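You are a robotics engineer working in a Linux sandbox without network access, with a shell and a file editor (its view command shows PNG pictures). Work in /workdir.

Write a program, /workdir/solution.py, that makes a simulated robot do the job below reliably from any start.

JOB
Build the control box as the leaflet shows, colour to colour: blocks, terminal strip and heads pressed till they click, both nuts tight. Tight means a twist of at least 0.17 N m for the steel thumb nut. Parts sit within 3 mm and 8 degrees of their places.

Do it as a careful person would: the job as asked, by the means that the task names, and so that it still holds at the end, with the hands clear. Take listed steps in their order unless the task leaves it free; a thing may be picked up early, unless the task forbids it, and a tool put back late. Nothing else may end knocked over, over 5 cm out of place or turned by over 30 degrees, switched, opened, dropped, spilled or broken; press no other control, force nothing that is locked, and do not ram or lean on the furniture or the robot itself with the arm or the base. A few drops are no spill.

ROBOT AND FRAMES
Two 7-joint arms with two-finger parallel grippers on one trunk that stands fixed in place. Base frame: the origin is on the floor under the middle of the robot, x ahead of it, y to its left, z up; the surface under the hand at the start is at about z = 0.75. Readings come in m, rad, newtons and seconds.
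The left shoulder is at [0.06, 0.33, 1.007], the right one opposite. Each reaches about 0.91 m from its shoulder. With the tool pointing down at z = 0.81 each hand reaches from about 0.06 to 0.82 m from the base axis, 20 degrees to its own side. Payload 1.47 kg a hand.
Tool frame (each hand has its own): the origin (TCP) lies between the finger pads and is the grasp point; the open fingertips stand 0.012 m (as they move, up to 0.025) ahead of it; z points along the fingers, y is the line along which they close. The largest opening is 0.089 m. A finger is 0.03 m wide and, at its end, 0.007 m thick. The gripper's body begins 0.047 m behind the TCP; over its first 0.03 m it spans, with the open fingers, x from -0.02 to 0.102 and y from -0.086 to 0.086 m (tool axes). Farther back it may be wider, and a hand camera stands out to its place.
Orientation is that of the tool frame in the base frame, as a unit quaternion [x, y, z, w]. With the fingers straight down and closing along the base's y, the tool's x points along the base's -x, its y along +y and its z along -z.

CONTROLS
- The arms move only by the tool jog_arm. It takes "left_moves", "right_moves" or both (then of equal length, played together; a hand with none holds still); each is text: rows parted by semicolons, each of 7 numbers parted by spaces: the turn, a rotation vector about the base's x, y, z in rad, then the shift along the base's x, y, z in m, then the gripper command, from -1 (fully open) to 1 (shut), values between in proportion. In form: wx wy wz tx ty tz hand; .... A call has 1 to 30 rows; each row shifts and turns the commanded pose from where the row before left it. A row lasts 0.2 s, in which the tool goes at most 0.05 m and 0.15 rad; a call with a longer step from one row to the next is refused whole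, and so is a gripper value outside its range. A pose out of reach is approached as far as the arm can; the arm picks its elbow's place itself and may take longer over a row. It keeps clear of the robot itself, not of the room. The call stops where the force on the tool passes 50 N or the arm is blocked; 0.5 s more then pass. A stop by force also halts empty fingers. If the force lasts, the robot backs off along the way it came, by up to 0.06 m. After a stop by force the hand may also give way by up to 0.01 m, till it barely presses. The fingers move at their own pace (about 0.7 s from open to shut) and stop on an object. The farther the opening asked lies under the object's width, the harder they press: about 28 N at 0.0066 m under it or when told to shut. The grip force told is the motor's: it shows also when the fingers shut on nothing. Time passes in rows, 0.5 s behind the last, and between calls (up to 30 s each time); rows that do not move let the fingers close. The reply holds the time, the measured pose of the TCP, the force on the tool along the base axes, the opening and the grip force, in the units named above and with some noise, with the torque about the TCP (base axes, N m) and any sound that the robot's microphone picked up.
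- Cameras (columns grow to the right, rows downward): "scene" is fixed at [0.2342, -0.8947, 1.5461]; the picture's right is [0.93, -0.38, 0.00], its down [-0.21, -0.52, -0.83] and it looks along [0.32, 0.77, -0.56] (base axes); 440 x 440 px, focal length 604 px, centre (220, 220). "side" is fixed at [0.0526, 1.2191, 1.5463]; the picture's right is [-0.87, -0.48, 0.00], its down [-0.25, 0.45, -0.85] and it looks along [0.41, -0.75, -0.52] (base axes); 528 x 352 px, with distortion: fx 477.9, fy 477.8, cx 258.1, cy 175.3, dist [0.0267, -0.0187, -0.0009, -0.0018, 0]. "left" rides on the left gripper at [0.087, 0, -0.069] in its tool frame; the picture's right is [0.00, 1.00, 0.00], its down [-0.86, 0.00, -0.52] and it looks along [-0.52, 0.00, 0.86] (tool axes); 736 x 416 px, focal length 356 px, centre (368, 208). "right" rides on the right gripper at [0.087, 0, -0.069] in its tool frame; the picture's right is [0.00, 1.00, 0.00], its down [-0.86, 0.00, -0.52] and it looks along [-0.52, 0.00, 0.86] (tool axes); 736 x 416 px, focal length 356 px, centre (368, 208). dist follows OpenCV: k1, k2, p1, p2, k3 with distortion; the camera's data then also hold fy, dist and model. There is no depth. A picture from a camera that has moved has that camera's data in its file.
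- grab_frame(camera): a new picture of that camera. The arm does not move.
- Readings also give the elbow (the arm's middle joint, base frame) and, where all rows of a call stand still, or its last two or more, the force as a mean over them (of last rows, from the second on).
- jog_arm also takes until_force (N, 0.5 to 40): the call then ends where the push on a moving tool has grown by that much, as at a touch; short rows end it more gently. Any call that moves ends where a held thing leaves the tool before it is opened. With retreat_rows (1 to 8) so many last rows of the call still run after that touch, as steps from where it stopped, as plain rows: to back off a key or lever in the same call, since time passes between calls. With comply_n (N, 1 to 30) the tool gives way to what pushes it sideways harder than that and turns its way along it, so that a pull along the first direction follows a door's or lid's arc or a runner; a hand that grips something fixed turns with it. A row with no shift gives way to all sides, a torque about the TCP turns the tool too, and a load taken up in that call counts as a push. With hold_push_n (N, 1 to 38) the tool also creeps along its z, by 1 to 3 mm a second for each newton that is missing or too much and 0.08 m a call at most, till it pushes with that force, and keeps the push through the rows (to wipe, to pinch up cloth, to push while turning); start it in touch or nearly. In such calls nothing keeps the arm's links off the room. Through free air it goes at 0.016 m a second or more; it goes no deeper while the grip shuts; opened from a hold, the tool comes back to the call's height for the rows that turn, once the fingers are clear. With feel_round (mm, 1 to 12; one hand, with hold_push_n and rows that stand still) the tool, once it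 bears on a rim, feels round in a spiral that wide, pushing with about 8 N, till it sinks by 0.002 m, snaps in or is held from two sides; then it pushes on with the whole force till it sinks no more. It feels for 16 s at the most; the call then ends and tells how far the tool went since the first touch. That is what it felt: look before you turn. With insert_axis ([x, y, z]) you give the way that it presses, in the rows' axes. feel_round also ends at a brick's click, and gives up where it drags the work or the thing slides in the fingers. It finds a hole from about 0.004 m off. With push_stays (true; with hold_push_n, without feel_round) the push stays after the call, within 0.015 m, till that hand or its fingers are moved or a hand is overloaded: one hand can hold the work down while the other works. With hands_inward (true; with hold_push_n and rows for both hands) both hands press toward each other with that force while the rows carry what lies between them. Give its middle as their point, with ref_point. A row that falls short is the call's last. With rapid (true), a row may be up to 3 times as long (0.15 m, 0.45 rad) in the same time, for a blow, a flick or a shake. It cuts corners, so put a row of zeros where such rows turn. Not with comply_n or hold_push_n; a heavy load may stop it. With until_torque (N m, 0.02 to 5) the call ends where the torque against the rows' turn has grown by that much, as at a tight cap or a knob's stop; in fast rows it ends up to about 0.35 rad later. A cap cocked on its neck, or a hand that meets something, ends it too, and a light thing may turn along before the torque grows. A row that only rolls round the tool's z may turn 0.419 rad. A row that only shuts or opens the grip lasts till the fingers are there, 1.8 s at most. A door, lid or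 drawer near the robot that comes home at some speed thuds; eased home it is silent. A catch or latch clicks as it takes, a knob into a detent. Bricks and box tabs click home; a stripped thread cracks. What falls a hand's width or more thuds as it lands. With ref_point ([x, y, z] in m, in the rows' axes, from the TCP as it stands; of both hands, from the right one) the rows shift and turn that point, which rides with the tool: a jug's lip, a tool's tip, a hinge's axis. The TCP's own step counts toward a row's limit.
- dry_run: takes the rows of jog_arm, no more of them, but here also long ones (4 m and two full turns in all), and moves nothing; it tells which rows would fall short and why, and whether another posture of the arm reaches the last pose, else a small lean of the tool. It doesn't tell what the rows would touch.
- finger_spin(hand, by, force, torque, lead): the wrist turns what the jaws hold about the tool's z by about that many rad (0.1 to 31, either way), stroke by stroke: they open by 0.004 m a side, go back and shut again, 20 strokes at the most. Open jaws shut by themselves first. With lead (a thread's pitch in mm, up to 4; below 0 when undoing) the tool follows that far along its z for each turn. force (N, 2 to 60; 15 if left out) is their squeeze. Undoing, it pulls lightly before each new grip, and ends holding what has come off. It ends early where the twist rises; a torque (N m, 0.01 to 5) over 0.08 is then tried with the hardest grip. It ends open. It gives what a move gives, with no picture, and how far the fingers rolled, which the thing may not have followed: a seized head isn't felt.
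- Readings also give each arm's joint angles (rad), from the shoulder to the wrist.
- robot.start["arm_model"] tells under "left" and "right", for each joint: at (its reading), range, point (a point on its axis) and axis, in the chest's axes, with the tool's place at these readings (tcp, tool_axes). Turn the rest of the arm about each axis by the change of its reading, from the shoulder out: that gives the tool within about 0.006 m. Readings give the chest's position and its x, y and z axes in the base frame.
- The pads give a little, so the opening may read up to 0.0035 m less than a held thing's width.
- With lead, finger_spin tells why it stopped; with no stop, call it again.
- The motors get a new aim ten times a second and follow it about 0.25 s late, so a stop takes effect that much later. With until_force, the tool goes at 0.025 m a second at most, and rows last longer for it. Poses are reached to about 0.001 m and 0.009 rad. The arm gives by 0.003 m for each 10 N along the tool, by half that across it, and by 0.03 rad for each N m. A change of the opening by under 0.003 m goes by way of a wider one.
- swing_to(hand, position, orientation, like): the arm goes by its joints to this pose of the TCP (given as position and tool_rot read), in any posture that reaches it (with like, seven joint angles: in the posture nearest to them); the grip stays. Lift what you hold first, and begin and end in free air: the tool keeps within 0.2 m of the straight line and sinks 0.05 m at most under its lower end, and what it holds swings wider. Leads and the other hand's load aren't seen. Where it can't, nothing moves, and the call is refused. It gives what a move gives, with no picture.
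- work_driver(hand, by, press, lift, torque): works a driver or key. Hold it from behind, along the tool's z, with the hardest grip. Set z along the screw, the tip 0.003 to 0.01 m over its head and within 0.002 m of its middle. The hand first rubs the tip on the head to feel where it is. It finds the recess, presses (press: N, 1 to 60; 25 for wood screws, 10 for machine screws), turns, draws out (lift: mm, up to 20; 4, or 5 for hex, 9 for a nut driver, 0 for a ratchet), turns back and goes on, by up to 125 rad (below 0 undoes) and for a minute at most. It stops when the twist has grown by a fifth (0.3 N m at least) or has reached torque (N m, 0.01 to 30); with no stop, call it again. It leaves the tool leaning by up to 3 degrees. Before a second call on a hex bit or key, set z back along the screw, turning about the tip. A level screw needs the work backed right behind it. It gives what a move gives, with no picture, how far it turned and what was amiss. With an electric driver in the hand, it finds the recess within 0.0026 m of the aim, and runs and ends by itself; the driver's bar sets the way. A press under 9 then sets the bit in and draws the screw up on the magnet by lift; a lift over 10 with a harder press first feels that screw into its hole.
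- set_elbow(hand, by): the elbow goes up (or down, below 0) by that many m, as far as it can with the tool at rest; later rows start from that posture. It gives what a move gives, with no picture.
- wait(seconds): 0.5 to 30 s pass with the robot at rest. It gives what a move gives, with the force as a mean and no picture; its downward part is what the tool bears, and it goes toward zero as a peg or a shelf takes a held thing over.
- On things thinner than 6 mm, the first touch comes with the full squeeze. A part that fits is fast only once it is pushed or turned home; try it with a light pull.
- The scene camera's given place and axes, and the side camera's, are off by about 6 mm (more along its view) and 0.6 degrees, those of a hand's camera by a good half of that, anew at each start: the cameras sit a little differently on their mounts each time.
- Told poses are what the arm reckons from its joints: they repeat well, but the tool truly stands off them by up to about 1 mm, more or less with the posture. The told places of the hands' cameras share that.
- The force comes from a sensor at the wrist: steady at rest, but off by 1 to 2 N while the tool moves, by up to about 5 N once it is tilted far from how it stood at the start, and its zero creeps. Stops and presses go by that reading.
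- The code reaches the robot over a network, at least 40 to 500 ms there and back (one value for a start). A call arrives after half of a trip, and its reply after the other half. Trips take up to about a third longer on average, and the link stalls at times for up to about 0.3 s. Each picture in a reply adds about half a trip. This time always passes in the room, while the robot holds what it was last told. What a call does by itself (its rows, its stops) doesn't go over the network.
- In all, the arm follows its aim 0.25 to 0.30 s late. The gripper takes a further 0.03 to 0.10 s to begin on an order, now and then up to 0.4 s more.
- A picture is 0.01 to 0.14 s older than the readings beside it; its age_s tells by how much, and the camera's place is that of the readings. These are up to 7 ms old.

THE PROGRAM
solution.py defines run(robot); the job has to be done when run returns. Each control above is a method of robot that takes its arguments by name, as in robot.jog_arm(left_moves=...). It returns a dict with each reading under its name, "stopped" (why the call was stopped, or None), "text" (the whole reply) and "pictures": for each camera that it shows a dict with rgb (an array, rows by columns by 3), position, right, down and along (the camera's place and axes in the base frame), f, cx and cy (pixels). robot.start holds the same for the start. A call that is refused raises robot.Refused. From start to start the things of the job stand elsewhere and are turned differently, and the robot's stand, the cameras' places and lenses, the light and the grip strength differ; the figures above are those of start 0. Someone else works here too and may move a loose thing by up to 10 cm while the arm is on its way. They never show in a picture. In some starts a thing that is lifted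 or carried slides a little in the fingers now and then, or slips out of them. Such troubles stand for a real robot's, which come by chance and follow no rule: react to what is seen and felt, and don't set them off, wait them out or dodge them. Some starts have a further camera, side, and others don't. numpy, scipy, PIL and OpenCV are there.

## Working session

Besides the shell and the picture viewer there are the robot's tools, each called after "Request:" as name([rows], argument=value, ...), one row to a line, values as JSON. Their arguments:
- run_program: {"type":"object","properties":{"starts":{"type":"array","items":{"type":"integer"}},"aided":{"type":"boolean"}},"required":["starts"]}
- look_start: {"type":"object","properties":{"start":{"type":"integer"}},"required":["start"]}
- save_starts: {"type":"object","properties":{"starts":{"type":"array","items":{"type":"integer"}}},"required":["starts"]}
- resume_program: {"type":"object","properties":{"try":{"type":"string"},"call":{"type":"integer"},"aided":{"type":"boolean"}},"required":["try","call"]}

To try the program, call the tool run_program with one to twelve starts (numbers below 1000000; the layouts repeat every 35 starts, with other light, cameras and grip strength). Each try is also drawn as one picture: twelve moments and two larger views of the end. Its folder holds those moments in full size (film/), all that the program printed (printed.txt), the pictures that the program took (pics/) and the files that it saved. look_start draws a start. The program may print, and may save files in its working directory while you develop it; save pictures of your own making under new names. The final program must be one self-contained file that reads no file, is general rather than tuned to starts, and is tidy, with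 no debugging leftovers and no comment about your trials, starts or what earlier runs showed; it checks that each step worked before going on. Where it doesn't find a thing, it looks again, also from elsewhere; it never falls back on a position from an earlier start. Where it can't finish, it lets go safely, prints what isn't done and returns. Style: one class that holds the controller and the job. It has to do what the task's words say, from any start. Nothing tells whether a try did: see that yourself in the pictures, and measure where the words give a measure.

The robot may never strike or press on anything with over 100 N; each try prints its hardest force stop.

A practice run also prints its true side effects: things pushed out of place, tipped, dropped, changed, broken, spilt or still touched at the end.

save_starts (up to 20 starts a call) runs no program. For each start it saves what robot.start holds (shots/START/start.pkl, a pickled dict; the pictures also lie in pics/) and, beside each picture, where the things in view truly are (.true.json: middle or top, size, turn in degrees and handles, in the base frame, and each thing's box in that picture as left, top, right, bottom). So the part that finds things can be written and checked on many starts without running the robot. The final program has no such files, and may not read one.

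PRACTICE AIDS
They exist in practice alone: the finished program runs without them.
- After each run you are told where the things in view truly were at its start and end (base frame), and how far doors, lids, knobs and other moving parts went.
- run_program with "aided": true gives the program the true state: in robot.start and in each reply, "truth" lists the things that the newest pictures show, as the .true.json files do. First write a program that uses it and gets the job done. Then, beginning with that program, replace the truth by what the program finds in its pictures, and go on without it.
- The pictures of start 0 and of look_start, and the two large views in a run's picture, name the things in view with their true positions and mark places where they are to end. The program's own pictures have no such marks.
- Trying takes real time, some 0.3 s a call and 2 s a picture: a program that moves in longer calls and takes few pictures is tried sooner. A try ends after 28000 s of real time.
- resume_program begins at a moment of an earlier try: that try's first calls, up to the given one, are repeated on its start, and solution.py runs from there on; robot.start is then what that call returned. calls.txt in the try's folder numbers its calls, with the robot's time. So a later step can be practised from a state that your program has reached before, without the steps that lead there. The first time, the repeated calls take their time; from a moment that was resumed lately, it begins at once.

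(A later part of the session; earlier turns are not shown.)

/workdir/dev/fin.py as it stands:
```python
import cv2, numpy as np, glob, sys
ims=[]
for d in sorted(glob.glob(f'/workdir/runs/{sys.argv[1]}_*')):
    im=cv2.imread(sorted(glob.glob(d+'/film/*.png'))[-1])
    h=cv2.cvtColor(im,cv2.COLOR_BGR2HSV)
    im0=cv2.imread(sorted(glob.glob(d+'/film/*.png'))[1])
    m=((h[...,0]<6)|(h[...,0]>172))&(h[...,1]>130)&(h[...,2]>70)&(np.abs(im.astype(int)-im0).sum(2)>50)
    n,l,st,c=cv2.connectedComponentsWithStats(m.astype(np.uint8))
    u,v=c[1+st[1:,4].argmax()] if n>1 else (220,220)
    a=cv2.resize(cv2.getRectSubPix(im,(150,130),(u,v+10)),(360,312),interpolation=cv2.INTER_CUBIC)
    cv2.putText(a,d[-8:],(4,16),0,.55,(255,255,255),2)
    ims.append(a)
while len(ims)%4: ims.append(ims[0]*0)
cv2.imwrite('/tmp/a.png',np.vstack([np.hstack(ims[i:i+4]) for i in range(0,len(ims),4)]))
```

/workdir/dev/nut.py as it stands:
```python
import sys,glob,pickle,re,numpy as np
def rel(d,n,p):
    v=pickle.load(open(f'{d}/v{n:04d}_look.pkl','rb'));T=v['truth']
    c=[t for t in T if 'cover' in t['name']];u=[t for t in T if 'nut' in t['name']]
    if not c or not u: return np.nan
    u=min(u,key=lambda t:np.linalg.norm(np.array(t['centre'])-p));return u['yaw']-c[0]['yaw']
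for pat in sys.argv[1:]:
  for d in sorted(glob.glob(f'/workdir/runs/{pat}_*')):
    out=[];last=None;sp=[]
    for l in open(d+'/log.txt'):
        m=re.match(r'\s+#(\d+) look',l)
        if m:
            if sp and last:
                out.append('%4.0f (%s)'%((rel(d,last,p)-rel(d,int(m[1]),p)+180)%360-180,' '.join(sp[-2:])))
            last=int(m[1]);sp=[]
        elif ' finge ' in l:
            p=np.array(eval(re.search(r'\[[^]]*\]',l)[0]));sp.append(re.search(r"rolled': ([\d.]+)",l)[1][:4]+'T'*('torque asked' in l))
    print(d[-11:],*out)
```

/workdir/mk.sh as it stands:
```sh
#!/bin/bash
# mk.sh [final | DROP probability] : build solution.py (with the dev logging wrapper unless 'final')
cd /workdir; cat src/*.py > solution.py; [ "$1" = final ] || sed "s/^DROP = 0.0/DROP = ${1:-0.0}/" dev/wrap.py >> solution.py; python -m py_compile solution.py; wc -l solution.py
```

Request:
run_program(starts=[125,210,211,213,215,217,219,222,224,229], aided=true)

```text
start 125: the program ran to its end; ended at 1608 s after 834 calls; force stops 0; side effects: none; picture: runs/048_start125/film.png
truly, at the start (base frame, m): control box base middle [0.519, -0.03, 0.781], turned -89.0 degrees; cable gland middle [0.345, 0.268, 0.758], turned 57.0 degrees; control box cover middle [0.453, 0.267, 0.775], turned 85.0 degrees; button collar middle [0.596, -0.227, 0.755], turned -145.0 degrees; plunger middle [0.48, -0.222, 0.77], turned -107.0 degrees; button collar middle [0.694, -0.435, 0.755], turned -32.0 degrees; plunger middle [0.602, -0.057, 0.77], turned 42.0 degrees; button collar middle [0.619, -0.109, 0.755], turned -90.0 degrees; pilot lamp middle [0.41, -0.203, 0.77], turned 131.0 degrees; contact block middle [0.696, 0.218, 0.768], turned 176.0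 degrees; contact block middle [0.37, 0.201, 0.768], turned -110.0 degrees; contact block middle [0.338, -0.111, 0.768], turned 69.0 degrees; terminal strip middle [0.34, 0.032, 0.766], turned 71.0 degrees; steel thumb nut middle [0.564, -0.307, 0.757], turned -154.0 degrees; steel thumb nut middle [0.666, -0.294, 0.757], turned -178.0 degrees; stop mushroom middle [0.406, -0.089, 0.767], turned 124.0 degrees
truly, at the end (base frame, m): control box base middle [0.518, -0.028, 0.781], turned -90.0 degrees; cable gland middle [0.519, -0.157, 0.765], turned -90.0 degrees; control box cover middle [0.519, -0.028, 0.799], turned -90.0 degrees; button collar middle [0.52, -0.028, 0.809], turned -111.0 degrees; plunger middle [0.519, 0.024, 0.814], turned -78.0 degrees; button collar middle [0.519, 0.025, 0.809], turned 45.0 degrees; plunger middle [0.519, -0.028, 0.814], turned 16.0 degrees; button collar middle [0.52, -0.079, 0.809], turned 16.0 degrees; pilot lamp middle [0.52, -0.08, 0.814], turned 145.0 degrees; contact block middle [0.518, 0.024, 0.776], turned -90.0 degrees; contact block middle [0.518, -0.028, 0.776], turned -90.0 degrees; contact block middle [0.519, -0.08, 0.776], turned 91.0 degrees; terminal strip middle [0.518, -0.054, 0.774], turned 90.0 degrees; steel thumb nut middle [0.518, 0.069, 0.811], turned -120.0 degrees; steel thumb nut middle [0.519, -0.125, 0.811], turned -123.0 degrees; stop mushroom middle [0.519, 0.024, 0.832], turned 124.0 degrees
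Trying again, as the green block slipped out of the fingers.
Trying again, as the collar slipped out of the fingers.
The control box is built.

start 210: the program ran to its end; ended at 1401 s after 661 calls; force stops 0; side effects: none; picture: runs/048_start210/film.png
truly, at the start (base frame, m): control box base middle [0.61, 0.149, 0.781], turned -77.0 degrees; cable gland middle [0.573, 0.341, 0.758], turned 18.0 degrees; control box cover middle [0.712, 0.534, 0.775], turned 72.0 degrees; button collar middle [0.757, -0.134, 0.755], turned -125.0 degrees; plunger middle [0.541, -0.199, 0.77], turned 59.0 degrees; button collar middle [0.845, -0.118, 0.755], turned -17.0 degrees; plunger middle [0.429, -0.023, 0.77], turned 137.0 degrees; button collar middle [0.633, -0.23, 0.755], turned -132.0 degrees; pilot lamp middle [0.621, -0.137, 0.77], turned 174.0 degrees; contact block middle [0.703, 0.164, 0.768], turned 158.0 degrees; contact block middle [0.471, 0.113, 0.768], turned 69.0 degrees; contact block middle [0.754, 0.208, 0.768], turned -116.0 degrees; terminal strip middle [0.718, 0.349, 0.766], turned 101.0 degrees; steel thumb nut middle [0.485, 0.216, 0.757], turned -161.0 degrees; steel thumb nut middle [0.589, -0.043, 0.757], turned 30.0 degrees; stop mushroom middle [0.495, -0.091, 0.767], turned 85.0 degrees
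truly, at the end (base frame, m): control box base middle [0.61, 0.148, 0.781], turned -77.0 degrees; cable gland middle [0.64, 0.023, 0.765], turned -77.0 degrees; control box cover middle [0.609, 0.149, 0.799], turned -77.0 degrees; button collar middle [0.597, 0.2, 0.809], turned -66.0 degrees; plunger middle [0.609, 0.148, 0.814], turned 85.0 degrees; button collar middle [0.622, 0.098, 0.809], turned 39.0 degrees; plunger middle [0.597, 0.2, 0.814], turned 166.0 degrees; button collar middle [0.609, 0.149, 0.809], turned -59.0 degrees; pilot lamp middle [0.621, 0.098, 0.814], turned -160.0 degrees; contact block middle [0.598, 0.199, 0.776], turned 103.0 degrees; contact block middle [0.61, 0.148, 0.776], turned 103.0 degrees; contact block middle [0.622, 0.098, 0.776], turned 104.0 degrees; terminal strip middle [0.616, 0.123, 0.774], turned 103.0 degrees; steel thumb nut middle [0.632, 0.054, 0.811], turned -172.0 degrees; steel thumb nut middle [0.588, 0.243, 0.811], turned 6.0 degrees; stop mushroom middle [0.597, 0.199, 0.832], turned 113.0 degrees
The control box is built.

start 211: the program ran to its end; ended at 1286 s after 748 calls; force stops 0; side effects: none; picture: runs/048_start211/film.png
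truly, at the start (base frame, m): control box base middle [0.73, 0.28, 0.781], turned 14.0 degrees; cable gland middle [0.53, 0.475, 0.758], turned -170.0 degrees; control box cover middle [0.734, 0.422, 0.775], turned -14.0 degrees; button collar middle [0.678, -0.069, 0.755], turned 20.0 degrees; plunger middle [0.634, 0.169, 0.77], turned -17.0 degrees; button collar middle [0.642, 0.084, 0.755], turned 84.0 degrees; plunger middle [0.808, -0.29, 0.77], turned -124.0 degrees; button collar middle [0.674, -0.166, 0.755], turned 42.0 degrees; pilot lamp middle [0.802, 0.049, 0.77], turned -16.0 degrees; contact block middle [0.559, 0.34, 0.768], turned -75.0 degrees; contact block middle [0.812, 0.128, 0.768], turned 162.0 degrees; contact block middle [0.528, 0.408, 0.768], turned 56.0 degrees; terminal strip middle [0.53, 0.16, 0.766], turned 50.0 degrees; steel thumb nut middle [0.735, 0.07, 0.757], turned 23.0 degrees; steel thumb nut middle [0.496, 0.207, 0.757], turned 12.0 degrees; stop mushroom middle [0.565, 0.05, 0.767], turned -7.0 degrees
truly, at the end (base frame, m): control box base middle [0.594, 0.609, 0.781], turned -41.0 degrees; cable gland middle [0.692, 0.524, 0.765], turned -41.0 degrees; control box cover middle [0.595, 0.609, 0.799], turned -41.0 degrees; button collar middle [0.595, 0.609, 0.809], turned 38.0 degrees; plunger middle [0.555, 0.642, 0.814], turned 31.0 degrees; button collar middle [0.556, 0.643, 0.809], turned 103.0 degrees; plunger middle [0.595, 0.609, 0.814], turned -44.0 degrees; button collar middle [0.634, 0.575, 0.809], turned 65.0 degrees; pilot lamp middle [0.634, 0.575, 0.814], turned 24.0 degrees; contact block middle [0.554, 0.642, 0.776], turned -41.0 degrees; contact block middle [0.594, 0.609, 0.776], turned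 139.0 degrees; contact block middle [0.633, 0.575, 0.776], turned -40.0 degrees; terminal strip middle [0.614, 0.592, 0.774], turned -41.0 degrees; steel thumb nut middle [0.668, 0.546, 0.811], turned 10.0 degrees; steel thumb nut middle [0.52, 0.672, 0.811], turned -7.0 degrees; stop mushroom middle [0.555, 0.643, 0.832], turned 58.0 degrees
The control box is built.

start 213: the program ran to its end; ended at 1192 s after 640 calls; force stops 0; side effects: none; picture: runs/048_start213/film.png
truly, at the start (base frame, m): control box base middle [0.412, -0.157, 0.781], turned -99.0 degrees; cable gland middle [0.519, 0.143, 0.758], turned 2.0 degrees; control box cover middle [0.673, 0.242, 0.775], turned 87.0 degrees; button collar middle [0.519, -0.26, 0.755], turned -165.0 degrees; plunger middle [0.6, -0.104, 0.77], turned 169.0 degrees; button collar middle [0.508, -0.141, 0.755], turned 25.0 degrees; plunger middle [0.42, 0.029, 0.77], turned -8.0 degrees; button collar middle [0.646, -0.353, 0.755], turned -16.0 degrees; pilot lamp middle [0.603, 0.01, 0.77], turned -160.0 degrees; contact block middle [0.509, -0.076, 0.768], turned -91.0 degrees; contact block middle [0.418, 0.357, 0.768], turned -90.0 degrees; contact block middle [0.49, 0.259, 0.768], turned 87.0 degrees; terminal strip middle [0.441, 0.266, 0.766], turned -50.0 degrees; steel thumb nut middle [0.558, 0.057, 0.757], turned 106.0 degrees; steel thumb nut middle [0.645, -0.197, 0.757], turned -7.0 degrees; stop mushroom middle [0.67, -0.067, 0.767], turned -17.0 degrees
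truly, at the end (base frame, m): control box base middle [0.413, -0.157, 0.781], turned -99.0 degrees; cable gland middle [0.393, -0.285, 0.765], turned -99.0 degrees; control box cover middle [0.413, -0.157, 0.799], turned -99.0 degrees; button collar middle [0.413, -0.157, 0.809], turned -128.0 degrees; plunger middle [0.413, -0.157, 0.814], turned 163.0 degrees; button collar middle [0.405, -0.208, 0.809], turned 62.0 degrees; plunger middle [0.421, -0.105, 0.814], turned -20.0 degrees; button collar middle [0.42, -0.105, 0.809], turned 35.0 degrees; pilot lamp middle [0.405, -0.209, 0.814], turned -167.0 degrees; contact block middle [0.421, -0.106, 0.776], turned -99.0 degrees; contact block middle [0.413, -0.157, 0.776], turned -99.0 degrees; contact block middle [0.405, -0.208, 0.776], turned 81.0 degrees; terminal strip middle [0.409, -0.183, 0.774], turned -99.0 degrees; steel thumb nut middle [0.428, -0.061, 0.811], turned 45.0 degrees; steel thumb nut middle [0.398, -0.253, 0.811], turned 8.0 degrees; stop mushroom middle [0.42, -0.106, 0.832], turned -11.0 degrees
The control box is built.

start 215: the program ran to its end; ended at 1154 s after 656 calls; force stops 0; side effects: none; picture: runs/048_start215/film.png
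truly, at the start (base frame, m): control box base middle [0.467, 0.101, 0.781], turned 92.0 degrees; cable gland middle [0.465, 0.348, 0.758], turned -111.0 degrees; control box cover middle [0.586, 0.34, 0.775], turned -101.0 degrees; button collar middle [0.65, -0.033, 0.755], turned -77.0 degrees; plunger middle [0.631, -0.187, 0.77], turned 97.0 degrees; button collar middle [0.36, 0.034, 0.755], turned -122.0 degrees; plunger middle [0.34, -0.144, 0.77], turned -45.0 degrees; button collar middle [0.684, -0.134, 0.755], turned 128.0 degrees; pilot lamp middle [0.402, 0.117, 0.77], turned 1.0 degrees; contact block middle [0.438, 0.277, 0.768], turned 18.0 degrees; contact block middle [0.449, 0.513, 0.768], turned -86.0 degrees; contact block middle [0.453, 0.402, 0.768], turned -174.0 degrees; terminal strip middle [0.358, 0.161, 0.766], turned -131.0 degrees; steel thumb nut middle [0.474, -0.087, 0.757], turned -47.0 degrees; steel thumb nut middle [0.487, -0.178, 0.757], turned -41.0 degrees; stop mushroom middle [0.679, 0.155, 0.767], turned -2.0 degrees
truly, at the end (base frame, m): control box base middle [0.465, 0.097, 0.781], turned 92.0 degrees; cable gland middle [0.459, 0.226, 0.765], turned 92.0 degrees; control box cover middle [0.465, 0.097, 0.799], turned 93.0 degrees; button collar middle [0.467, 0.045, 0.809], turned -89.0 degrees; plunger middle [0.467, 0.045, 0.814], turned 127.0 degrees; button collar middle [0.462, 0.149, 0.809], turned 167.0 degrees; plunger middle [0.465, 0.097, 0.814], turned -30.0 degrees; button collar middle [0.465, 0.097, 0.809], turned 175.0 degrees; pilot lamp middle [0.462, 0.15, 0.814], turned 37.0 degrees; contact block middle [0.467, 0.045, 0.776], turned -87.0 degrees; contact block middle [0.465, 0.097,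 0.776], turned -88.0 degrees; contact block middle [0.463, 0.149, 0.776], turned 92.0 degrees; terminal strip middle [0.464, 0.123, 0.774], turned -88.0 degrees; steel thumb nut middle [0.469, 0.0, 0.811], turned -83.0 degrees; steel thumb nut middle [0.461, 0.194, 0.811], turned -76.0 degrees; stop mushroom middle [0.467, 0.045, 0.832], turned 90.0 degrees
The control box is built.

start 217: the program ran to its end; ended at 1334 s after 699 calls; force stops 0; side effects: none; picture: runs/048_start217/film.png
truly, at the start (base frame, m): control box base middle [0.4, 0.148, 0.781], turned -98.0 degrees; cable gland middle [0.457, 0.374, 0.758], turned -96.0 degrees; control box cover middle [0.73, 0.337, 0.775], turned -98.0 degrees; button collar middle [0.511, 0.26, 0.755], turned -53.0 degrees; plunger middle [0.447, -0.071, 0.77], turned -133.0 degrees; button collar middle [0.615, 0.119, 0.755], turned 128.0 degrees; plunger middle [0.57, 0.279, 0.77], turned 26.0 degrees; button collar middle [0.46, -0.197, 0.755], turned 164.0 degrees; pilot lamp middle [0.646, 0.037, 0.77], turned -30.0 degrees; contact block middle [0.536, 0.094, 0.768], turned 164.0 degrees; contact block middle [0.532, 0.184, 0.768], turned -107.0 degrees; contact block middle [0.515, 0.358, 0.768], turned 152.0 degrees; terminal strip middle [0.605, 0.488, 0.766], turned 80.0 degrees; steel thumb nut middle [0.484, 0.005, 0.757], turned 19.0 degrees; steel thumb nut middle [0.649, -0.086, 0.757], turned 108.0 degrees; stop mushroom middle [0.559, -0.159, 0.767], turned 150.0 degrees
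truly, at the end (base frame, m): control box base middle [0.4, 0.145, 0.781], turned -97.0 degrees; cable gland middle [0.384, 0.017, 0.765], turned -97.0 degrees; control box cover middle [0.401, 0.145, 0.799], turned -97.0 degrees; button collar middle [0.395, 0.093, 0.809], turned -106.0 degrees; plunger middle [0.407, 0.196, 0.814], turned -108.0 degrees; button collar middle [0.401, 0.144, 0.809], turned 75.0 degrees; plunger middle [0.401, 0.144, 0.814], turned 6.0 degrees; button collar middle [0.408, 0.197, 0.809], turned -155.0 degrees; pilot lamp middle [0.395, 0.093, 0.814], turned -36.0 degrees; contact block middle [0.407, 0.197, 0.776], turned -98.0 degrees; contact block middle [0.4, 0.145, 0.776], turned -97.0 degrees; contact block middle [0.393, 0.094, 0.776], turned 83.0 degrees; terminal strip middle [0.397, 0.119, 0.774], turned -97.0 degrees; steel thumb nut middle [0.413, 0.241, 0.811], turned -40.0 degrees; steel thumb nut middle [0.388, 0.049, 0.811], turned 109.0 degrees; stop mushroom middle [0.408, 0.196, 0.832], turned 173.0 degrees
Trying again, as the fingers did not get hold of the collar.
The control box is built.

start 219: the program ran to its end; ended at 1195 s after 674 calls; force stops 0; side effects: none; picture: runs/048_start219/film.png
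truly, at the start (base frame, m): control box base middle [0.665, -0.028, 0.781], turned -92.0 degrees; cable gland middle [0.748, 0.177, 0.758], turned 28.0 degrees; control box cover middle [0.653, 0.376, 0.775], turned 153.0 degrees; button collar middle [0.518, -0.364, 0.755], turned -138.0 degrees; plunger middle [0.421, -0.01, 0.77], turned -5.0 degrees; button collar middle [0.449, -0.22, 0.755], turned -58.0 degrees; plunger middle [0.556, -0.23, 0.77], turned -45.0 degrees; button collar middle [0.774, -0.078, 0.755], turned 161.0 degrees; pilot lamp middle [0.641, -0.42, 0.77], turned 119.0 degrees; contact block middle [0.52, 0.17, 0.768], turned -168.0 degrees; contact block middle [0.561, 0.084, 0.768], turned 37.0 degrees; contact block middle [0.622, 0.188, 0.768], turned -62.0 degrees; terminal strip middle [0.697, 0.14, 0.766], turned -21.0 degrees; steel thumb nut middle [0.719, -0.359, 0.757], turned 77.0 degrees; steel thumb nut middle [0.53, -0.183, 0.757], turned 118.0 degrees; stop mushroom middle [0.557, -0.034, 0.767], turned 146.0 degrees
truly, at the end (base frame, m): control box base middle [0.664, -0.029, 0.781], turned -93.0 degrees; cable gland middle [0.658, -0.158, 0.765], turned -93.0 degrees; control box cover middle [0.664, -0.03, 0.799], turned -93.0 degrees; button collar middle [0.664, -0.03, 0.809], turned -77.0 degrees; plunger middle [0.666, 0.022, 0.814], turned 3.0 degrees; button collar middle [0.666, 0.022, 0.809], turned -61.0 degrees; plunger middle [0.663, -0.03, 0.814], turned -30.0 degrees; button collar middle [0.66, -0.081, 0.809], turned -126.0 degrees; pilot lamp middle [0.661, -0.082, 0.814], turned 162.0 degrees; contact block middle [0.666, 0.023, 0.776], turned 87.0 degrees; contact block middle [0.664, -0.029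, 0.776], turned 88.0 degrees; contact block middle [0.661, -0.081, 0.776], turned -92.0 degrees; terminal strip middle [0.663, -0.055, 0.774], turned -93.0 degrees; steel thumb nut middle [0.66, -0.126, 0.811], turned 111.0 degrees; steel thumb nut middle [0.668, 0.068, 0.811], turned 79.0 degrees; stop mushroom middle [0.666, 0.022, 0.832], turned 174.0 degrees
The control box is built.

start 222: the program ran to its end; ended at 1257 s after 663 calls; force stops 0; side effects: none; picture: runs/048_start222/film.png
truly, at the start (base frame, m): control box base middle [0.592, -0.016, 0.781], turned -91.0 degrees; cable gland middle [0.61, 0.158, 0.758], turned 10.0 degrees; control box cover middle [0.538, 0.336, 0.775], turned -7.0 degrees; button collar middle [0.674, -0.147, 0.755], turned 88.0 degrees; plunger middle [0.439, -0.026, 0.77], turned -115.0 degrees; button collar middle [0.758, 0.003, 0.755], turned 67.0 degrees; plunger middle [0.494, -0.174, 0.77], turned -113.0 degrees; button collar middle [0.676, -0.312, 0.755], turned 17.0 degrees; pilot lamp middle [0.507, 0.132, 0.77], turned -115.0 degrees; contact block middle [0.476, 0.257, 0.768], turned -165.0 degrees; contact block middle [0.769, -0.082, 0.768], turned -86.0 degrees; contact block middle [0.51, 0.067, 0.768], turned -170.0 degrees; terminal strip middle [0.526, 0.2, 0.766], turned 40.0 degrees; steel thumb nut middle [0.683, -0.028, 0.757], turned -129.0 degrees; steel thumb nut middle [0.451, -0.147, 0.757], turned -12.0 degrees; stop mushroom middle [0.591, -0.192, 0.767], turned 106.0 degrees
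truly, at the end (base frame, m): control box base middle [0.591, -0.017, 0.781], turned -91.0 degrees; cable gland middle [0.59, -0.146, 0.765], turned -91.0 degrees; control box cover middle [0.592, -0.016, 0.799], turned -90.0 degrees; button collar middle [0.592, 0.036, 0.809], turned 133.0 degrees; plunger middle [0.591, -0.016, 0.814], turned -132.0 degrees; button collar middle [0.591, -0.068, 0.809], turned 126.0 degrees; plunger middle [0.592, 0.035, 0.814], turned -96.0 degrees; button collar middle [0.592, -0.016, 0.809], turned 77.0 degrees; pilot lamp middle [0.591, -0.068, 0.814], turned -129.0 degrees; contact block middle [0.592, 0.035, 0.776], turned 89.0 degrees; contact block middle [0.591, -0.017, 0.776], turned -91.0 degrees; contact block middle [0.591, -0.069, 0.776], turned -91.0 degrees; terminal strip middle [0.591, -0.043, 0.774], turned -91.0 degrees; steel thumb nut middle [0.59, -0.114, 0.811], turned 84.0 degrees; steel thumb nut middle [0.593, 0.08, 0.811], turned -50.0 degrees; stop mushroom middle [0.592, 0.036, 0.832], turned 76.0 degrees
The control box is built.

start 224: the program ran to its end; ended at 1450 s after 715 calls; force stops 0; side effects: none; picture: runs/048_start224/film.png
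truly, at the start (base frame, m): control box base middle [0.565, 0.15, 0.781], turned -90.0 degrees; cable gland middle [0.475, 0.214, 0.758], turned -115.0 degrees; control box cover middle [0.521, 0.469, 0.775], turned 11.0 degrees; button collar middle [0.677, 0.077, 0.755], turned 40.0 degrees; plunger middle [0.532, 0.329, 0.77], turned -129.0 degrees; button collar middle [0.449, 0.086, 0.755], turned -179.0 degrees; plunger middle [0.42, -0.108, 0.77], turned 106.0 degrees; button collar middle [0.749, 0.034, 0.755], turned -111.0 degrees; pilot lamp middle [0.683, -0.065, 0.77], turned -157.0 degrees; contact block middle [0.592, 0.348, 0.768], turned -10.0 degrees; contact block middle [0.657, 0.161, 0.768], turned -145.0 degrees; contact block middle [0.394, 0.314, 0.768], turned -165.0 degrees; terminal strip middle [0.664, 0.283, 0.766], turned -154.0 degrees; steel thumb nut middle [0.492, 0.276, 0.757], turned -133.0 degrees; steel thumb nut middle [0.772, -0.302, 0.757], turned 145.0 degrees; stop mushroom middle [0.405, 0.155, 0.767], turned 142.0 degrees
truly, at the end (base frame, m): control box base middle [0.564, 0.147, 0.781], turned -90.0 degrees; cable gland middle [0.563, 0.017, 0.765], turned -90.0 degrees; control box cover middle [0.564, 0.146, 0.799], turned -90.0 degrees; button collar middle [0.565, 0.198, 0.809], turned -6.0 degrees; plunger middle [0.565, 0.197, 0.814], turned -140.0 degrees; button collar middle [0.564, 0.146, 0.809], turned -180.0 degrees; plunger middle [0.564, 0.146, 0.814], turned 131.0 degrees; button collar middle [0.564, 0.093, 0.809], turned 173.0 degrees; pilot lamp middle [0.564, 0.094, 0.814], turned -144.0 degrees; contact block middle [0.564, 0.199, 0.776], turned -90.0 degrees; contact block middle [0.564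, 0.147, 0.776], turned -90.0 degrees; contact block middle [0.564, 0.095, 0.776], turned 89.0 degrees; terminal strip middle [0.564, 0.121, 0.774], turned 90.0 degrees; steel thumb nut middle [0.565, 0.244, 0.811], turned 145.0 degrees; steel thumb nut middle [0.564, 0.05, 0.811], turned -159.0 degrees; stop mushroom middle [0.565, 0.198, 0.832], turned 157.0 degrees
Trying again, as the thumb nut slipped out of the fingers.
The control box is built.

start 229: the program ran to its end; ended at 1364 s after 712 calls; force stops 0; side effects: none; picture: runs/048_start229/film.png
truly, at the start (base frame, m): control box base middle [0.639, 0.179, 0.781], turned -146.0 degrees; cable gland middle [0.487, 0.305, 0.758], turned 162.0 degrees; control box cover middle [0.702, 0.445, 0.775], turned 96.0 degrees; button collar middle [0.377, 0.065, 0.755], turned -75.0 degrees; plunger middle [0.498, -0.028, 0.77], turned 33.0 degrees; button collar middle [0.848, -0.176, 0.755], turned -159.0 degrees; plunger middle [0.46, 0.076, 0.77], turned 86.0 degrees; button collar middle [0.591, -0.225, 0.755], turned 133.0 degrees; pilot lamp middle [0.533, 0.057, 0.77], turned 164.0 degrees; contact block middle [0.556, 0.306, 0.768], turned 65.0 degrees; contact block middle [0.458, 0.397, 0.768], turned 19.0 degrees; contact block middle [0.678, 0.047, 0.768], turned -139.0 degrees; terminal strip middle [0.477, 0.129, 0.766], turned 10.0 degrees; steel thumb nut middle [0.392, -0.167, 0.757], turned -16.0 degrees; steel thumb nut middle [0.576, 0.05, 0.757], turned -2.0 degrees; stop mushroom middle [0.462, -0.08, 0.767], turned 150.0 degrees
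truly, at the end (base frame, m): control box base middle [0.641, 0.178, 0.781], turned -146.0 degrees; cable gland middle [0.533, 0.106, 0.765], turned -146.0 degrees; control box cover middle [0.641, 0.177, 0.799], turned -146.0 degrees; button collar middle [0.686, 0.206, 0.809], turned -26.0 degrees; plunger middle [0.641, 0.177, 0.814], turned 67.0 degrees; button collar middle [0.599, 0.148, 0.809], turned -136.0 degrees; plunger middle [0.685, 0.205, 0.814], turned 109.0 degrees; button collar middle [0.642, 0.177, 0.809], turned -171.0 degrees; pilot lamp middle [0.597, 0.148, 0.814], turned -129.0 degrees; contact block middle [0.684, 0.206, 0.776], turned 33.0 degrees; contact block middle [0.641, 0.178, 0.776], turned 33.0 degrees; contact block middle [0.597, 0.149, 0.776], turned -146.0 degrees; terminal strip middle [0.619, 0.163, 0.774], turned 34.0 degrees; steel thumb nut middle [0.721, 0.231, 0.811], turned -115.0 degrees; steel thumb nut middle [0.56, 0.124, 0.811], turned 25.0 degrees; stop mushroom middle [0.685, 0.206, 0.832], turned -176.0 degrees
Trying again, as the green block slipped out of the fingers.
The control box is built.
```

```bash
cd /workdir && export OMP_NUM_THREADS=1 OPENBLAS_NUM_THREADS=1; python dev/nut.py 048; python dev/sum.py 048 2>&1 | cut -c1-200 | tail -80; python dev/fin.py 048
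```

```text
48_start125   26 (0.17T 0.17T)   20 (0.17T 0.17T)
48_start210   22 (0.26T 0.26T)   24 (0.15T 0.01T)
48_start211   24 (0.01T 0.01T)   22 (0.80 0.80)
48_start213   21 (0.01T 0.26T)   24 (0.33T 0.80)
48_start215   23 (0.01T 0.01T)   23 (0.80 0.01T)
48_start217   21 (0.80 0.80)   21 (0.80 0.80)
48_start219   22 (0.26T 0.27T)   23 (0.01T 0.26T)
48_start222   23 (0.80 0.01T)  177 (0.26T 0.15T)
48_start224   21 (0.17T 0.17T)   23 (0.27T 0.80)
48_start229  163 (0.01T 0.01T)   22 (0.33T 0.27T)
048_start125 block@132l/.5 * #136 moved block [0.69, 0.154, 0.768] y175 t0 block@138r/.5 block@145r/.5 PUT block@161r. block@182r * #190 moved block [0.362, 0.175, 0.76] y68 t90 
   !! #190 in insert the green block slipped out of the fingers
     SEARCH * exam block 0.74 t90 ERR [ 0.1 0.2 -1. ] tilt 90 block@190r/.9 PUT SEARCH * exam block 0.81 t0 ERR [ 0.6 0.3 -1.1] tilt 0 block@221r. block@262r. gland@286r. strip@308r. cover@332r. nut@3
   !! #607 in insert the collar slipped out of the fingers
     SEARCH * exam collar 0.72 t0 ERR [ 0. -0.3 -2.3] tilt 0 colla@607r. colla@648r. colla@669r. plung@692r. plung@716r. lamp@738r. head@762r. head@785r/.2. lens@810r. END t 1607.5 cpu 120.012105638
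048_start210 block@56l. block@80l. block@102l. gland@124l. strip@148l. cover@170l. nut@191l. nut@314l. colla@437r/.2. colla@460r/.2. colla@482r/.4 PUT colla@496r. plung@517l. plung@540l. lamp@562r. he
048_start211 base@636l PUT block@72l. block@96l/.2. block@119l. gland@143l. strip@165l. cover@187l. nut@211l. * #239 moved base [0.594, 0.61, 0.781] y-41 t0 nut@341l/.2 PUT nut@355l. colla@482l. colla
048_start213 block@56r. block@78l. block@102l. gland@124l. strip@148l. cover@170l. nut@192l. nut@310r. colla@434r. colla@456r. colla@478r. plung@500r. plung@522r. lamp@544r. head@566r. head@589r. lens
048_start215 block@56l. block@80l. block@102l. gland@124l. strip@146r. cover@170l. nut@193l. nut@321l. * #345 moved base [0.466, 0.097, 0.781] y92 t0 colla@448l. colla@469r. colla@493r. plung@515r. pl
048_start217 block@56r. block@78l. block@102l. gland@124l.. strip@155l. cover@178l. nut@202l. nut@333r. colla@462r * #467 moved collar [0.414, -0.219, 0.755] y167 t0 
   !! #470 in pick the fingers did not get hold of the collar
     SEARCH * exam collar 0.72 t0 ERR [-0.2 0.2 -2.2] tilt 0 colla@470r. colla@509l. colla@532l. plung@556l. plung@578l. lamp@599l. head@623l. head@648l. lens@672l. END t 1333.4 cpu 56.557988592
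048_start219 block@56l. block@82l. block@106l/.2. gland@128l PUT gland@142r. strip@165l. cover@189l. nut@211l. nut@334r. colla@453l. colla@477r. colla@503r/.2. plung@525l. plung@549r. lamp@572r. head@
048_start222 block@56l. block@80r/.2. block@104r. gland@128l. strip@154l. cover@177l. nut@199l. nut@322r. colla@458r. colla@480r. colla@502r/.2. plung@524r. plung@546r. lamp@568r. head@590r. head@613r
048_start224 block@56l. block@79l. block@100l. gland@122r. strip@149l. cover@173l cover@177l. nut@200l. nut@327r * #337 moved nut [0.769, -0.319, 0.762] y158 t90 
   !! #337 in insert the thumb nut slipped out of the fingers
     SEARCH * exam mb nut 0.68 t90 ERR [-0.3 -0.2 -0.6] tilt 90 nut@337r/.0 PUT * #367 moved nut [0.72, -0.269, 0.757] y162 t0 SEARCH * exam mb nut 0.79 t0 ERR [-0.7 0.1 -0.9] tilt 0 nut@367r. colla@5
048_start229 block@56l * #60 moved block [0.544, 0.238, 0.768] y70 t0 block@62l. block@84l * #92 moved block [0.49, 0.358, 0.768] y23 t0 
   !! #92 in insert the green block slipped out of the fingers
     SEARCH * exam block 0.80 t0 ERR [ 0.2 0. -1.9] tilt 0 block@92l. block@132l. gland@156l. strip@177l. cover@199l. nut@223l. nut@357l. colla@478l. colla@501l/.2. colla@522r/.6 PUT colla@538l. plung
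```

View /tmp/a.png

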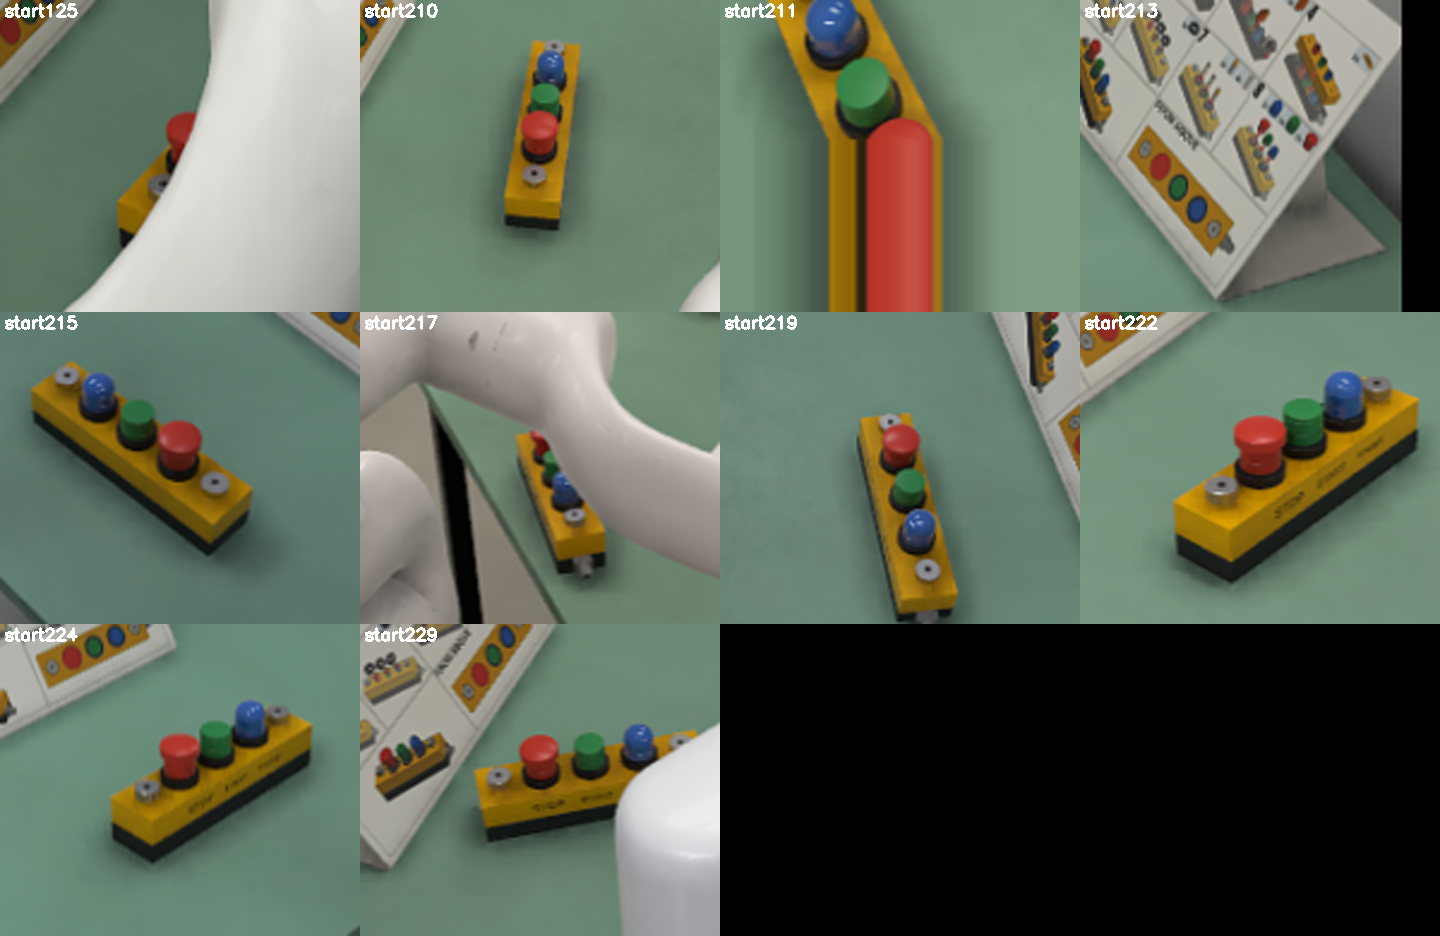

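```bash
cd /workdir && cat dev/fin.py; ls runs/048_start213/pics | tail -4; grep -E "^ +#(33[3-9]|34[0-5]) " runs/048_start222/log.txt | cut -c1-170; echo; grep -E "^ +#(23[6-9]|24[0-6]) " runs/048_start229/log.txt | cut -c1-170
```

```text
import cv2, numpy as np, glob, sys
ims=[]
for d in sorted(glob.glob(f'/workdir/runs/{sys.argv[1]}_*')):
    im=cv2.imread(sorted(glob.glob(d+'/film/*.png'))[-1])
    h=cv2.cvtColor(im,cv2.COLOR_BGR2HSV)
    im0=cv2.imread(sorted(glob.glob(d+'/film/*.png'))[1])
    m=((h[...,0]<6)|(h[...,0]>172))&(h[...,1]>130)&(h[...,2]>70)&(np.abs(im.astype(int)-im0).sum(2)>50)
    n,l,st,c=cv2.connectedComponentsWithStats(m.astype(np.uint8))
    u,v=c[1+st[1:,4].argmax()] if n>1 else (220,220)
    a=cv2.resize(cv2.getRectSubPix(im,(150,130),(u,v+10)),(360,312),interpolation=cv2.INTER_CUBIC)
    cv2.putText(a,d[-8:],(4,16),0,.55,(255,255,255),2)
    ims.append(a)
while len(ims)%4: ims.append(ims[0]*0)
cv2.imwrite('/tmp/a.png',np.vstack([np.hstack(ims[i:i+4]) for i in range(0,len(ims),4)]))
686_right.json
686_right.png
697_right.json
697_right.png
    #334 look held ERR [-0.  -0.4  0.5] tilt 0
      #335 jog_a r  t 629.9 [0.5911, -0.1131, 0.8686] F [-0.3, -0.1, -0.5] gap 0.0241 q -0.2 0.6 0.7 1.7 -0.4 1.0 -0.4  
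      #336 jog_a r  t 631.1 [0.5906, -0.1135, 0.8547] F [-0.1, 0.2, 0.0] gap 0.0241 q -0.2 0.6 0.7 1.7 -0.4 1.0 -0.4  
    #338 look held ERR [-0.3 -0.7 -0.2] tilt 0
      #339 jog_a r  t 634.0 [0.5909, -0.1129, 0.8504] F [-0.3, -0.1, -0.7] gap 0.0241 q -0.2 0.6 0.7 1.7 -0.4 1.0 -0.4  
      #340 jog_a r  t 635.2 [0.5902, -0.1141, 0.847] F [0.1, 0.6, -0.4] gap 0.0241 q -0.2 0.6 0.7 1.7 -0.4 1.0 -0.4  
      #341 jog_a r  t 636.4 [0.5918, -0.1137, 0.8459] F [-0.1, 0.0, -0.7] gap 0.0241 q -0.2 0.6 0.7 1.7 -0.5 1.0 -0.4  
      #342 jog_a r 3 t 638.1 [0.5912, -0.1132, 0.8401] F [-1.4, 0.4, -1.5] gap 0.0237 q -0.2 0.6 0.7 1.7 -0.5 1.0 -0.4 stopped in row 5 (right hand): TOUCH 
      #343 jog_a r  t 640.2 [0.5921, -0.1128, 0.8427] F [0.3, -0.2, -0.2] gap 0.0237 q 0.2 0.5 0.2 1.8 -0.1 0.9 2.0  
      #344 jog_a r  t 641.7 [0.5915, -0.1134, 0.8417] F [-0.2, 0.1, 0.1] gap 0.0307 q 0.2 0.5 0.2 1.8 -0.1 0.9 2.0  
      #345 jog_a r 4 t 642.9 [0.5918, -0.1134, 0.8392] F [-0.1, 0.0, -0.1] gap 0.0307 q 0.2 0.5 0.2 1.8 -0.1 0.9 2.0  

    #237 look held ERR [ 0.3  0.6 -0.1] tilt 0
      #238 jog_a l  t 407.7 [0.7216, 0.2334, 0.8506] F [0.0, -0.2, -0.6] gap 0.0236 q 0.2 0.8 -0.1 1.2 0.1 1.1 0.2  
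      #239 jog_a l  t 408.9 [0.7204, 0.2331, 0.848] F [-0.2, -0.2, -0.4] gap 0.0236 q 0.2 0.8 -0.1 1.2 0.1 1.1 0.2  
      #240 jog_a l  t 410.0 [0.7217, 0.2325, 0.8457] F [-0.1, 0.1, -0.6] gap 0.0236 q 0.2 0.8 -0.1 1.2 0.1 1.1 0.1  
      #241 jog_a l 3 t 411.6 [0.7217, 0.2326, 0.8419] F [-0.7, 0.5, -0.4] gap 0.0236 q 0.2 0.8 -0.1 1.2 0.1 1.1 0.1 stopped in row 4 (left hand): TOUCH 
      #242 jog_a l  t 413.6 [0.7214, 0.2326, 0.8426] F [-0.5, -0.2, 0.9] gap 0.0236 q -0.0 0.8 0.3 1.2 -0.2 1.1 -2.0  
      #243 jog_a l  t 415.0 [0.7215, 0.2327, 0.8424] F [-0.3, 0.1, -0.3] gap 0.0308 q -0.0 0.8 0.3 1.2 -0.2 1.1 -2.0  
      #244 jog_a l 4 t 416.0 [0.7214, 0.2326, 0.8412] F [-0.1, -0.1, 0.0] gap 0.0308 q -0.0 0.8 0.3 1.2 -0.2 1.1 -2.0  
      #245 jog_a l  t 418.5 [0.7215, 0.2328, 0.8421] F [0.1, 0.5, -0.1] gap 0.0308 q 0.3 0.8 -0.3 1.2 0.3 1.1 1.2  
      #246 jog_a l  t 419.9 [0.721, 0.2331, 0.8417] F [-1.8, 1.9, 0.3] gap 0.0239 q 0.3 0.8 -0.3 1.2 0.3 1.1 1.2  
```

```bash
cd /workdir && cat > dev/fin2.py <<'E'
import cv2, numpy as np, glob, sys, re
ims=[]
for d in sorted(glob.glob(f'/workdir/runs/{sys.argv[1]}_*')):
    f=max(glob.glob(d+'/pics/*_left.png')+glob.glob(d+'/pics/*_right.png'),key=lambda f:int(f.split('/')[-1].split('_')[0]))
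    a=cv2.resize(cv2.imread(f),(552,312),interpolation=cv2.INTER_AREA)
    cv2.putText(a,d.split('_')[-1],(4,16),0,.55,(255,255,255),2)
    ims.append(a)
while len(ims)%3: ims.append(ims[0]*0)
cv2.imwrite('/tmp/b.png',np.vstack([np.hstack(ims[i:i+3]) for i in range(0,len(ims),3)]))
E
./mk.sh final && cat src/a_geom.py && grep -n "#" solution.py | grep -v "# ---" ; awk 'length>120' solution.py; python -m pyflakes solution.py 2>&1 | head; grep -n -E "open\(|truth|pickle|import" solution.py
```

```text
1810 solution.py
"""Builds the push-button control box of the leaflet with two arms and their hand cameras.

Every part is a small mesh. Parts are found by colour, and their poses are measured by
fitting the meshes' edges to the hand cameras' pictures: on the table, in the fingers and
on the box. Poses are 4 x 4 matrices in metres; the meshes are written down in millimetres.
"""
from itertools import product
from types import SimpleNamespace as Record

import cv2
import numpy as np
from scipy import ndimage
from scipy.spatial import ConvexHull
from scipy.spatial.transform import Rotation

MM = 0.001
TABLE = 0.75
MAT_TOP = TABLE + 3 * MM
HANDS = ("left", "right")
UP = np.array([0.0, 0.0, 1.0])


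# ---------------------------------------------------------------- poses

def wrap(angle):
    return (angle + np.pi) % (2 * np.pi) - np.pi


def unit(v):
    return v / np.maximum(np.linalg.norm(v, axis=-1, keepdims=True), 1e-12)


def shift(x=0.0, y=0.0, z=0.0):
    pose = np.eye(4)
    pose[:3, 3] = x, y, z
    return pose


def turn(x=0.0, y=0.0, z=0.0):
    pose = np.eye(4)
    pose[:3, :3] = cv2.Rodrigues(np.array([x, y, z], float))[0]
    return pose


def inverse(pose):
    back = np.eye(4)
    back[:3, :3] = pose[:3, :3].T
    back[:3, 3] = -pose[:3, 3] @ pose[:3, :3]
    return back


def carry(pose, points):
    return np.asarray(points) @ pose[:3, :3].T + pose[:3, 3]


def heading(pose):
    """Direction of the pose's x axis on the table, taken from its level y axis."""
    return np.arctan2(-pose[0, 1], pose[1, 1])


def tilt(pose):
    return np.arccos(np.clip(pose[2, 2], -1, 1))


def quarters_of(pose):
    """By how many quarter turns a part is tipped: 0 upright, 1 on its side, 2 upside down."""
    return round(tilt(pose) / (np.pi / 2))


def level(pose, height):
    return shift(pose[0, 3], pose[1, 3], height) @ turn(z=heading(pose))


def raised(pose, by):
    return shift(z=by) @ pose


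def step_between(a, b):
    """Turn and shift, along the axes that both poses are given in, that lead from a to b."""
    return np.r_[Rotation.from_matrix(b[:3, :3] @ a[:3, :3].T).as_rotvec(), b[:3, 3] - a[:3, 3]]


def apart(a, b):
    """Distance of two poses along the table."""
    return np.hypot(a[0, 3] - b[0, 3], a[1, 3] - b[1, 3])


def stepped(pose, step):
    moved = turn(*step[:3]) @ pose
    moved[:3, 3] = pose[:3, 3] + step[3:]
    return moved


# ---------------------------------------------------------------- meshes

MAT, BLACK, GREY, RED, GREEN, BLUE, ORANGE, YELLOW, STEEL, ANY = range(10)


def loft(rings, colour, place=np.eye(4)):
    """A closed surface through rings of corners (mm), with sample points along its edges."""
    rings = carry(place, np.array(rings, float)) * MM
    ahead = np.roll(rings, -1, axis=1)
    quads = np.stack([rings[:-1], ahead[:-1], ahead[1:], rings[1:]], axis=2)
    normals = unit(np.cross(quads[:, :, 2] - quads[:, :, 0], quads[:, :, 3] - quads[:, :, 1]))
    start = np.concatenate([rings[:-1], rings[:-1]]).reshape(-1, 3)
    run = np.concatenate([ahead[:-1], rings[1:]]).reshape(-1, 3) - start
    one = np.concatenate([normals, normals]).reshape(-1, 3)
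    other = np.concatenate([np.roll(normals, 1, 0), np.roll(normals, 1, 1)]).reshape(-1, 3)
    length = np.linalg.norm(run, axis=1)
    count = np.ceil(length / np.clip(length / 60, 1.6 * MM, None) - 0.4).clip(1).astype(int)
    count[(length < 0.1 * MM) | ((one * other).sum(1) > 0.9999)] = 0
    edge = np.repeat(np.arange(len(count)), count)
    along = np.concatenate([(np.arange(n) + 0.5) / max(n, 1) for n in count])
    return Record(quads=quads.reshape(-1, 4, 3), normals=normals.reshape(-1, 3),
                  colours=np.full(normals.size // 3, colour),
                  points=start[edge] + run[edge] * along[:, None], tangents=unit(run[edge]),
                  sides=np.stack([one[edge], other[edge]], axis=1))


def turned(profile, colour, place=np.eye(4), corners=32):
    """A body of revolution from its (radius, height) profile."""
    angles = np.arange(corners) * 2 * np.pi / corners
    circle = np.c_[np.cos(angles), np.sin(angles), np.zeros(corners)]
    return loft([circle * r + UP * z for r, z in profile], colour, place)


def boxed(profile, colour, place=np.eye(4)):
    """A body with oblong sections from its (length, width, height) profile."""
    square = np.array([[1, 1, 0], [-1, 1, 0], [-1, -1, 0], [1, -1, 0]]) / 2
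    return loft([square * [x, y, 0] + UP * z for x, y, z in profile], colour, place)


def brick(x, y, low, high, colour, place=np.eye(4)):
    return boxed([(0, 0, low), (x, y, low), (x, y, high), (0, 0, high)], colour, place)


def fence(x, y, wall, low, high, colour, place=np.eye(4)):
    inner = x - 2 * wall, y - 2 * wall
    return boxed([(*inner, low), (x, y, low), (x, y, high), (*inner, high), (*inner, low)],
                 colour, place)


def tube(inner, outer, low, high, colour, place=np.eye(4), corners=32):
    return turned([(inner, low), (outer, low), (outer, high), (inner, high), (inner, low)],
                  colour, place, corners)


def joined(*meshes):
    return Record(**{key: np.concatenate([getattr(m, key) for m in meshes]) for key in vars(meshes[0])})


def seamless(mesh, low, high):
    """The mesh without its edges between two corners (mm), where its pieces meet flush."""
    keep = ~((mesh.points / MM > low) & (mesh.points / MM < high)).all(1)
    return Record(**{**vars(mesh), **{key: getattr(mesh, key)[keep] for key in ("points", "tangents", "sides")}})
233:# The leaflet's steps: what goes where, in the frame of the base.
282:# How well a pixel of each class (column) speaks for a face of each colour (row).
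436:# How far a pose may be from its guess: turns about x, y, z, then shifts along them.
445:HOPS = 4 * MM * np.r_[np.eye(3), -np.eye(3)]        # they take a fit off the wrong edges
968:QUARTER, DEAD_END = 5, 40           # the costs of a quarter turn still to be made, and of having no way on
970:NUT_LEAD = MM / (2 * np.pi)         # for each radian
971:SPIN = 0.8                          # a stroke that keeps wide open jaws clear of the necks
972:TWISTS = (0.27, 0.24, 0.21, 0.19)   # each is over the 0.17 N m asked for; a weak grip slips at the first ones
973:SPARE_STROKES = 2                   # they make up for the noise of the torque reading
988:        self.anchor = None              # the part by which the box is seen: the base, later the cover
989:        self.held = self.grip = None    # the part in the fingers, and its pose in the tool's frame
990:        self.misses = []                # tool poses at which a grasp has failed
python3.13: No module named pyflakes
7:from itertools import product
8:from types import SimpleNamespace as Record
10:import cv2
11:import numpy as np
12:from scipy import ndimage
13:from scipy.spatial import ConvexHull
14:from scipy.spatial.transform import Rotation
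```

```bash
cd /workdir && cp solution.py dev/solution_049.py && md5sum solution.py
```

```text
8212fcb39c801cf72b9a3236d5896c7f  solution.py
```

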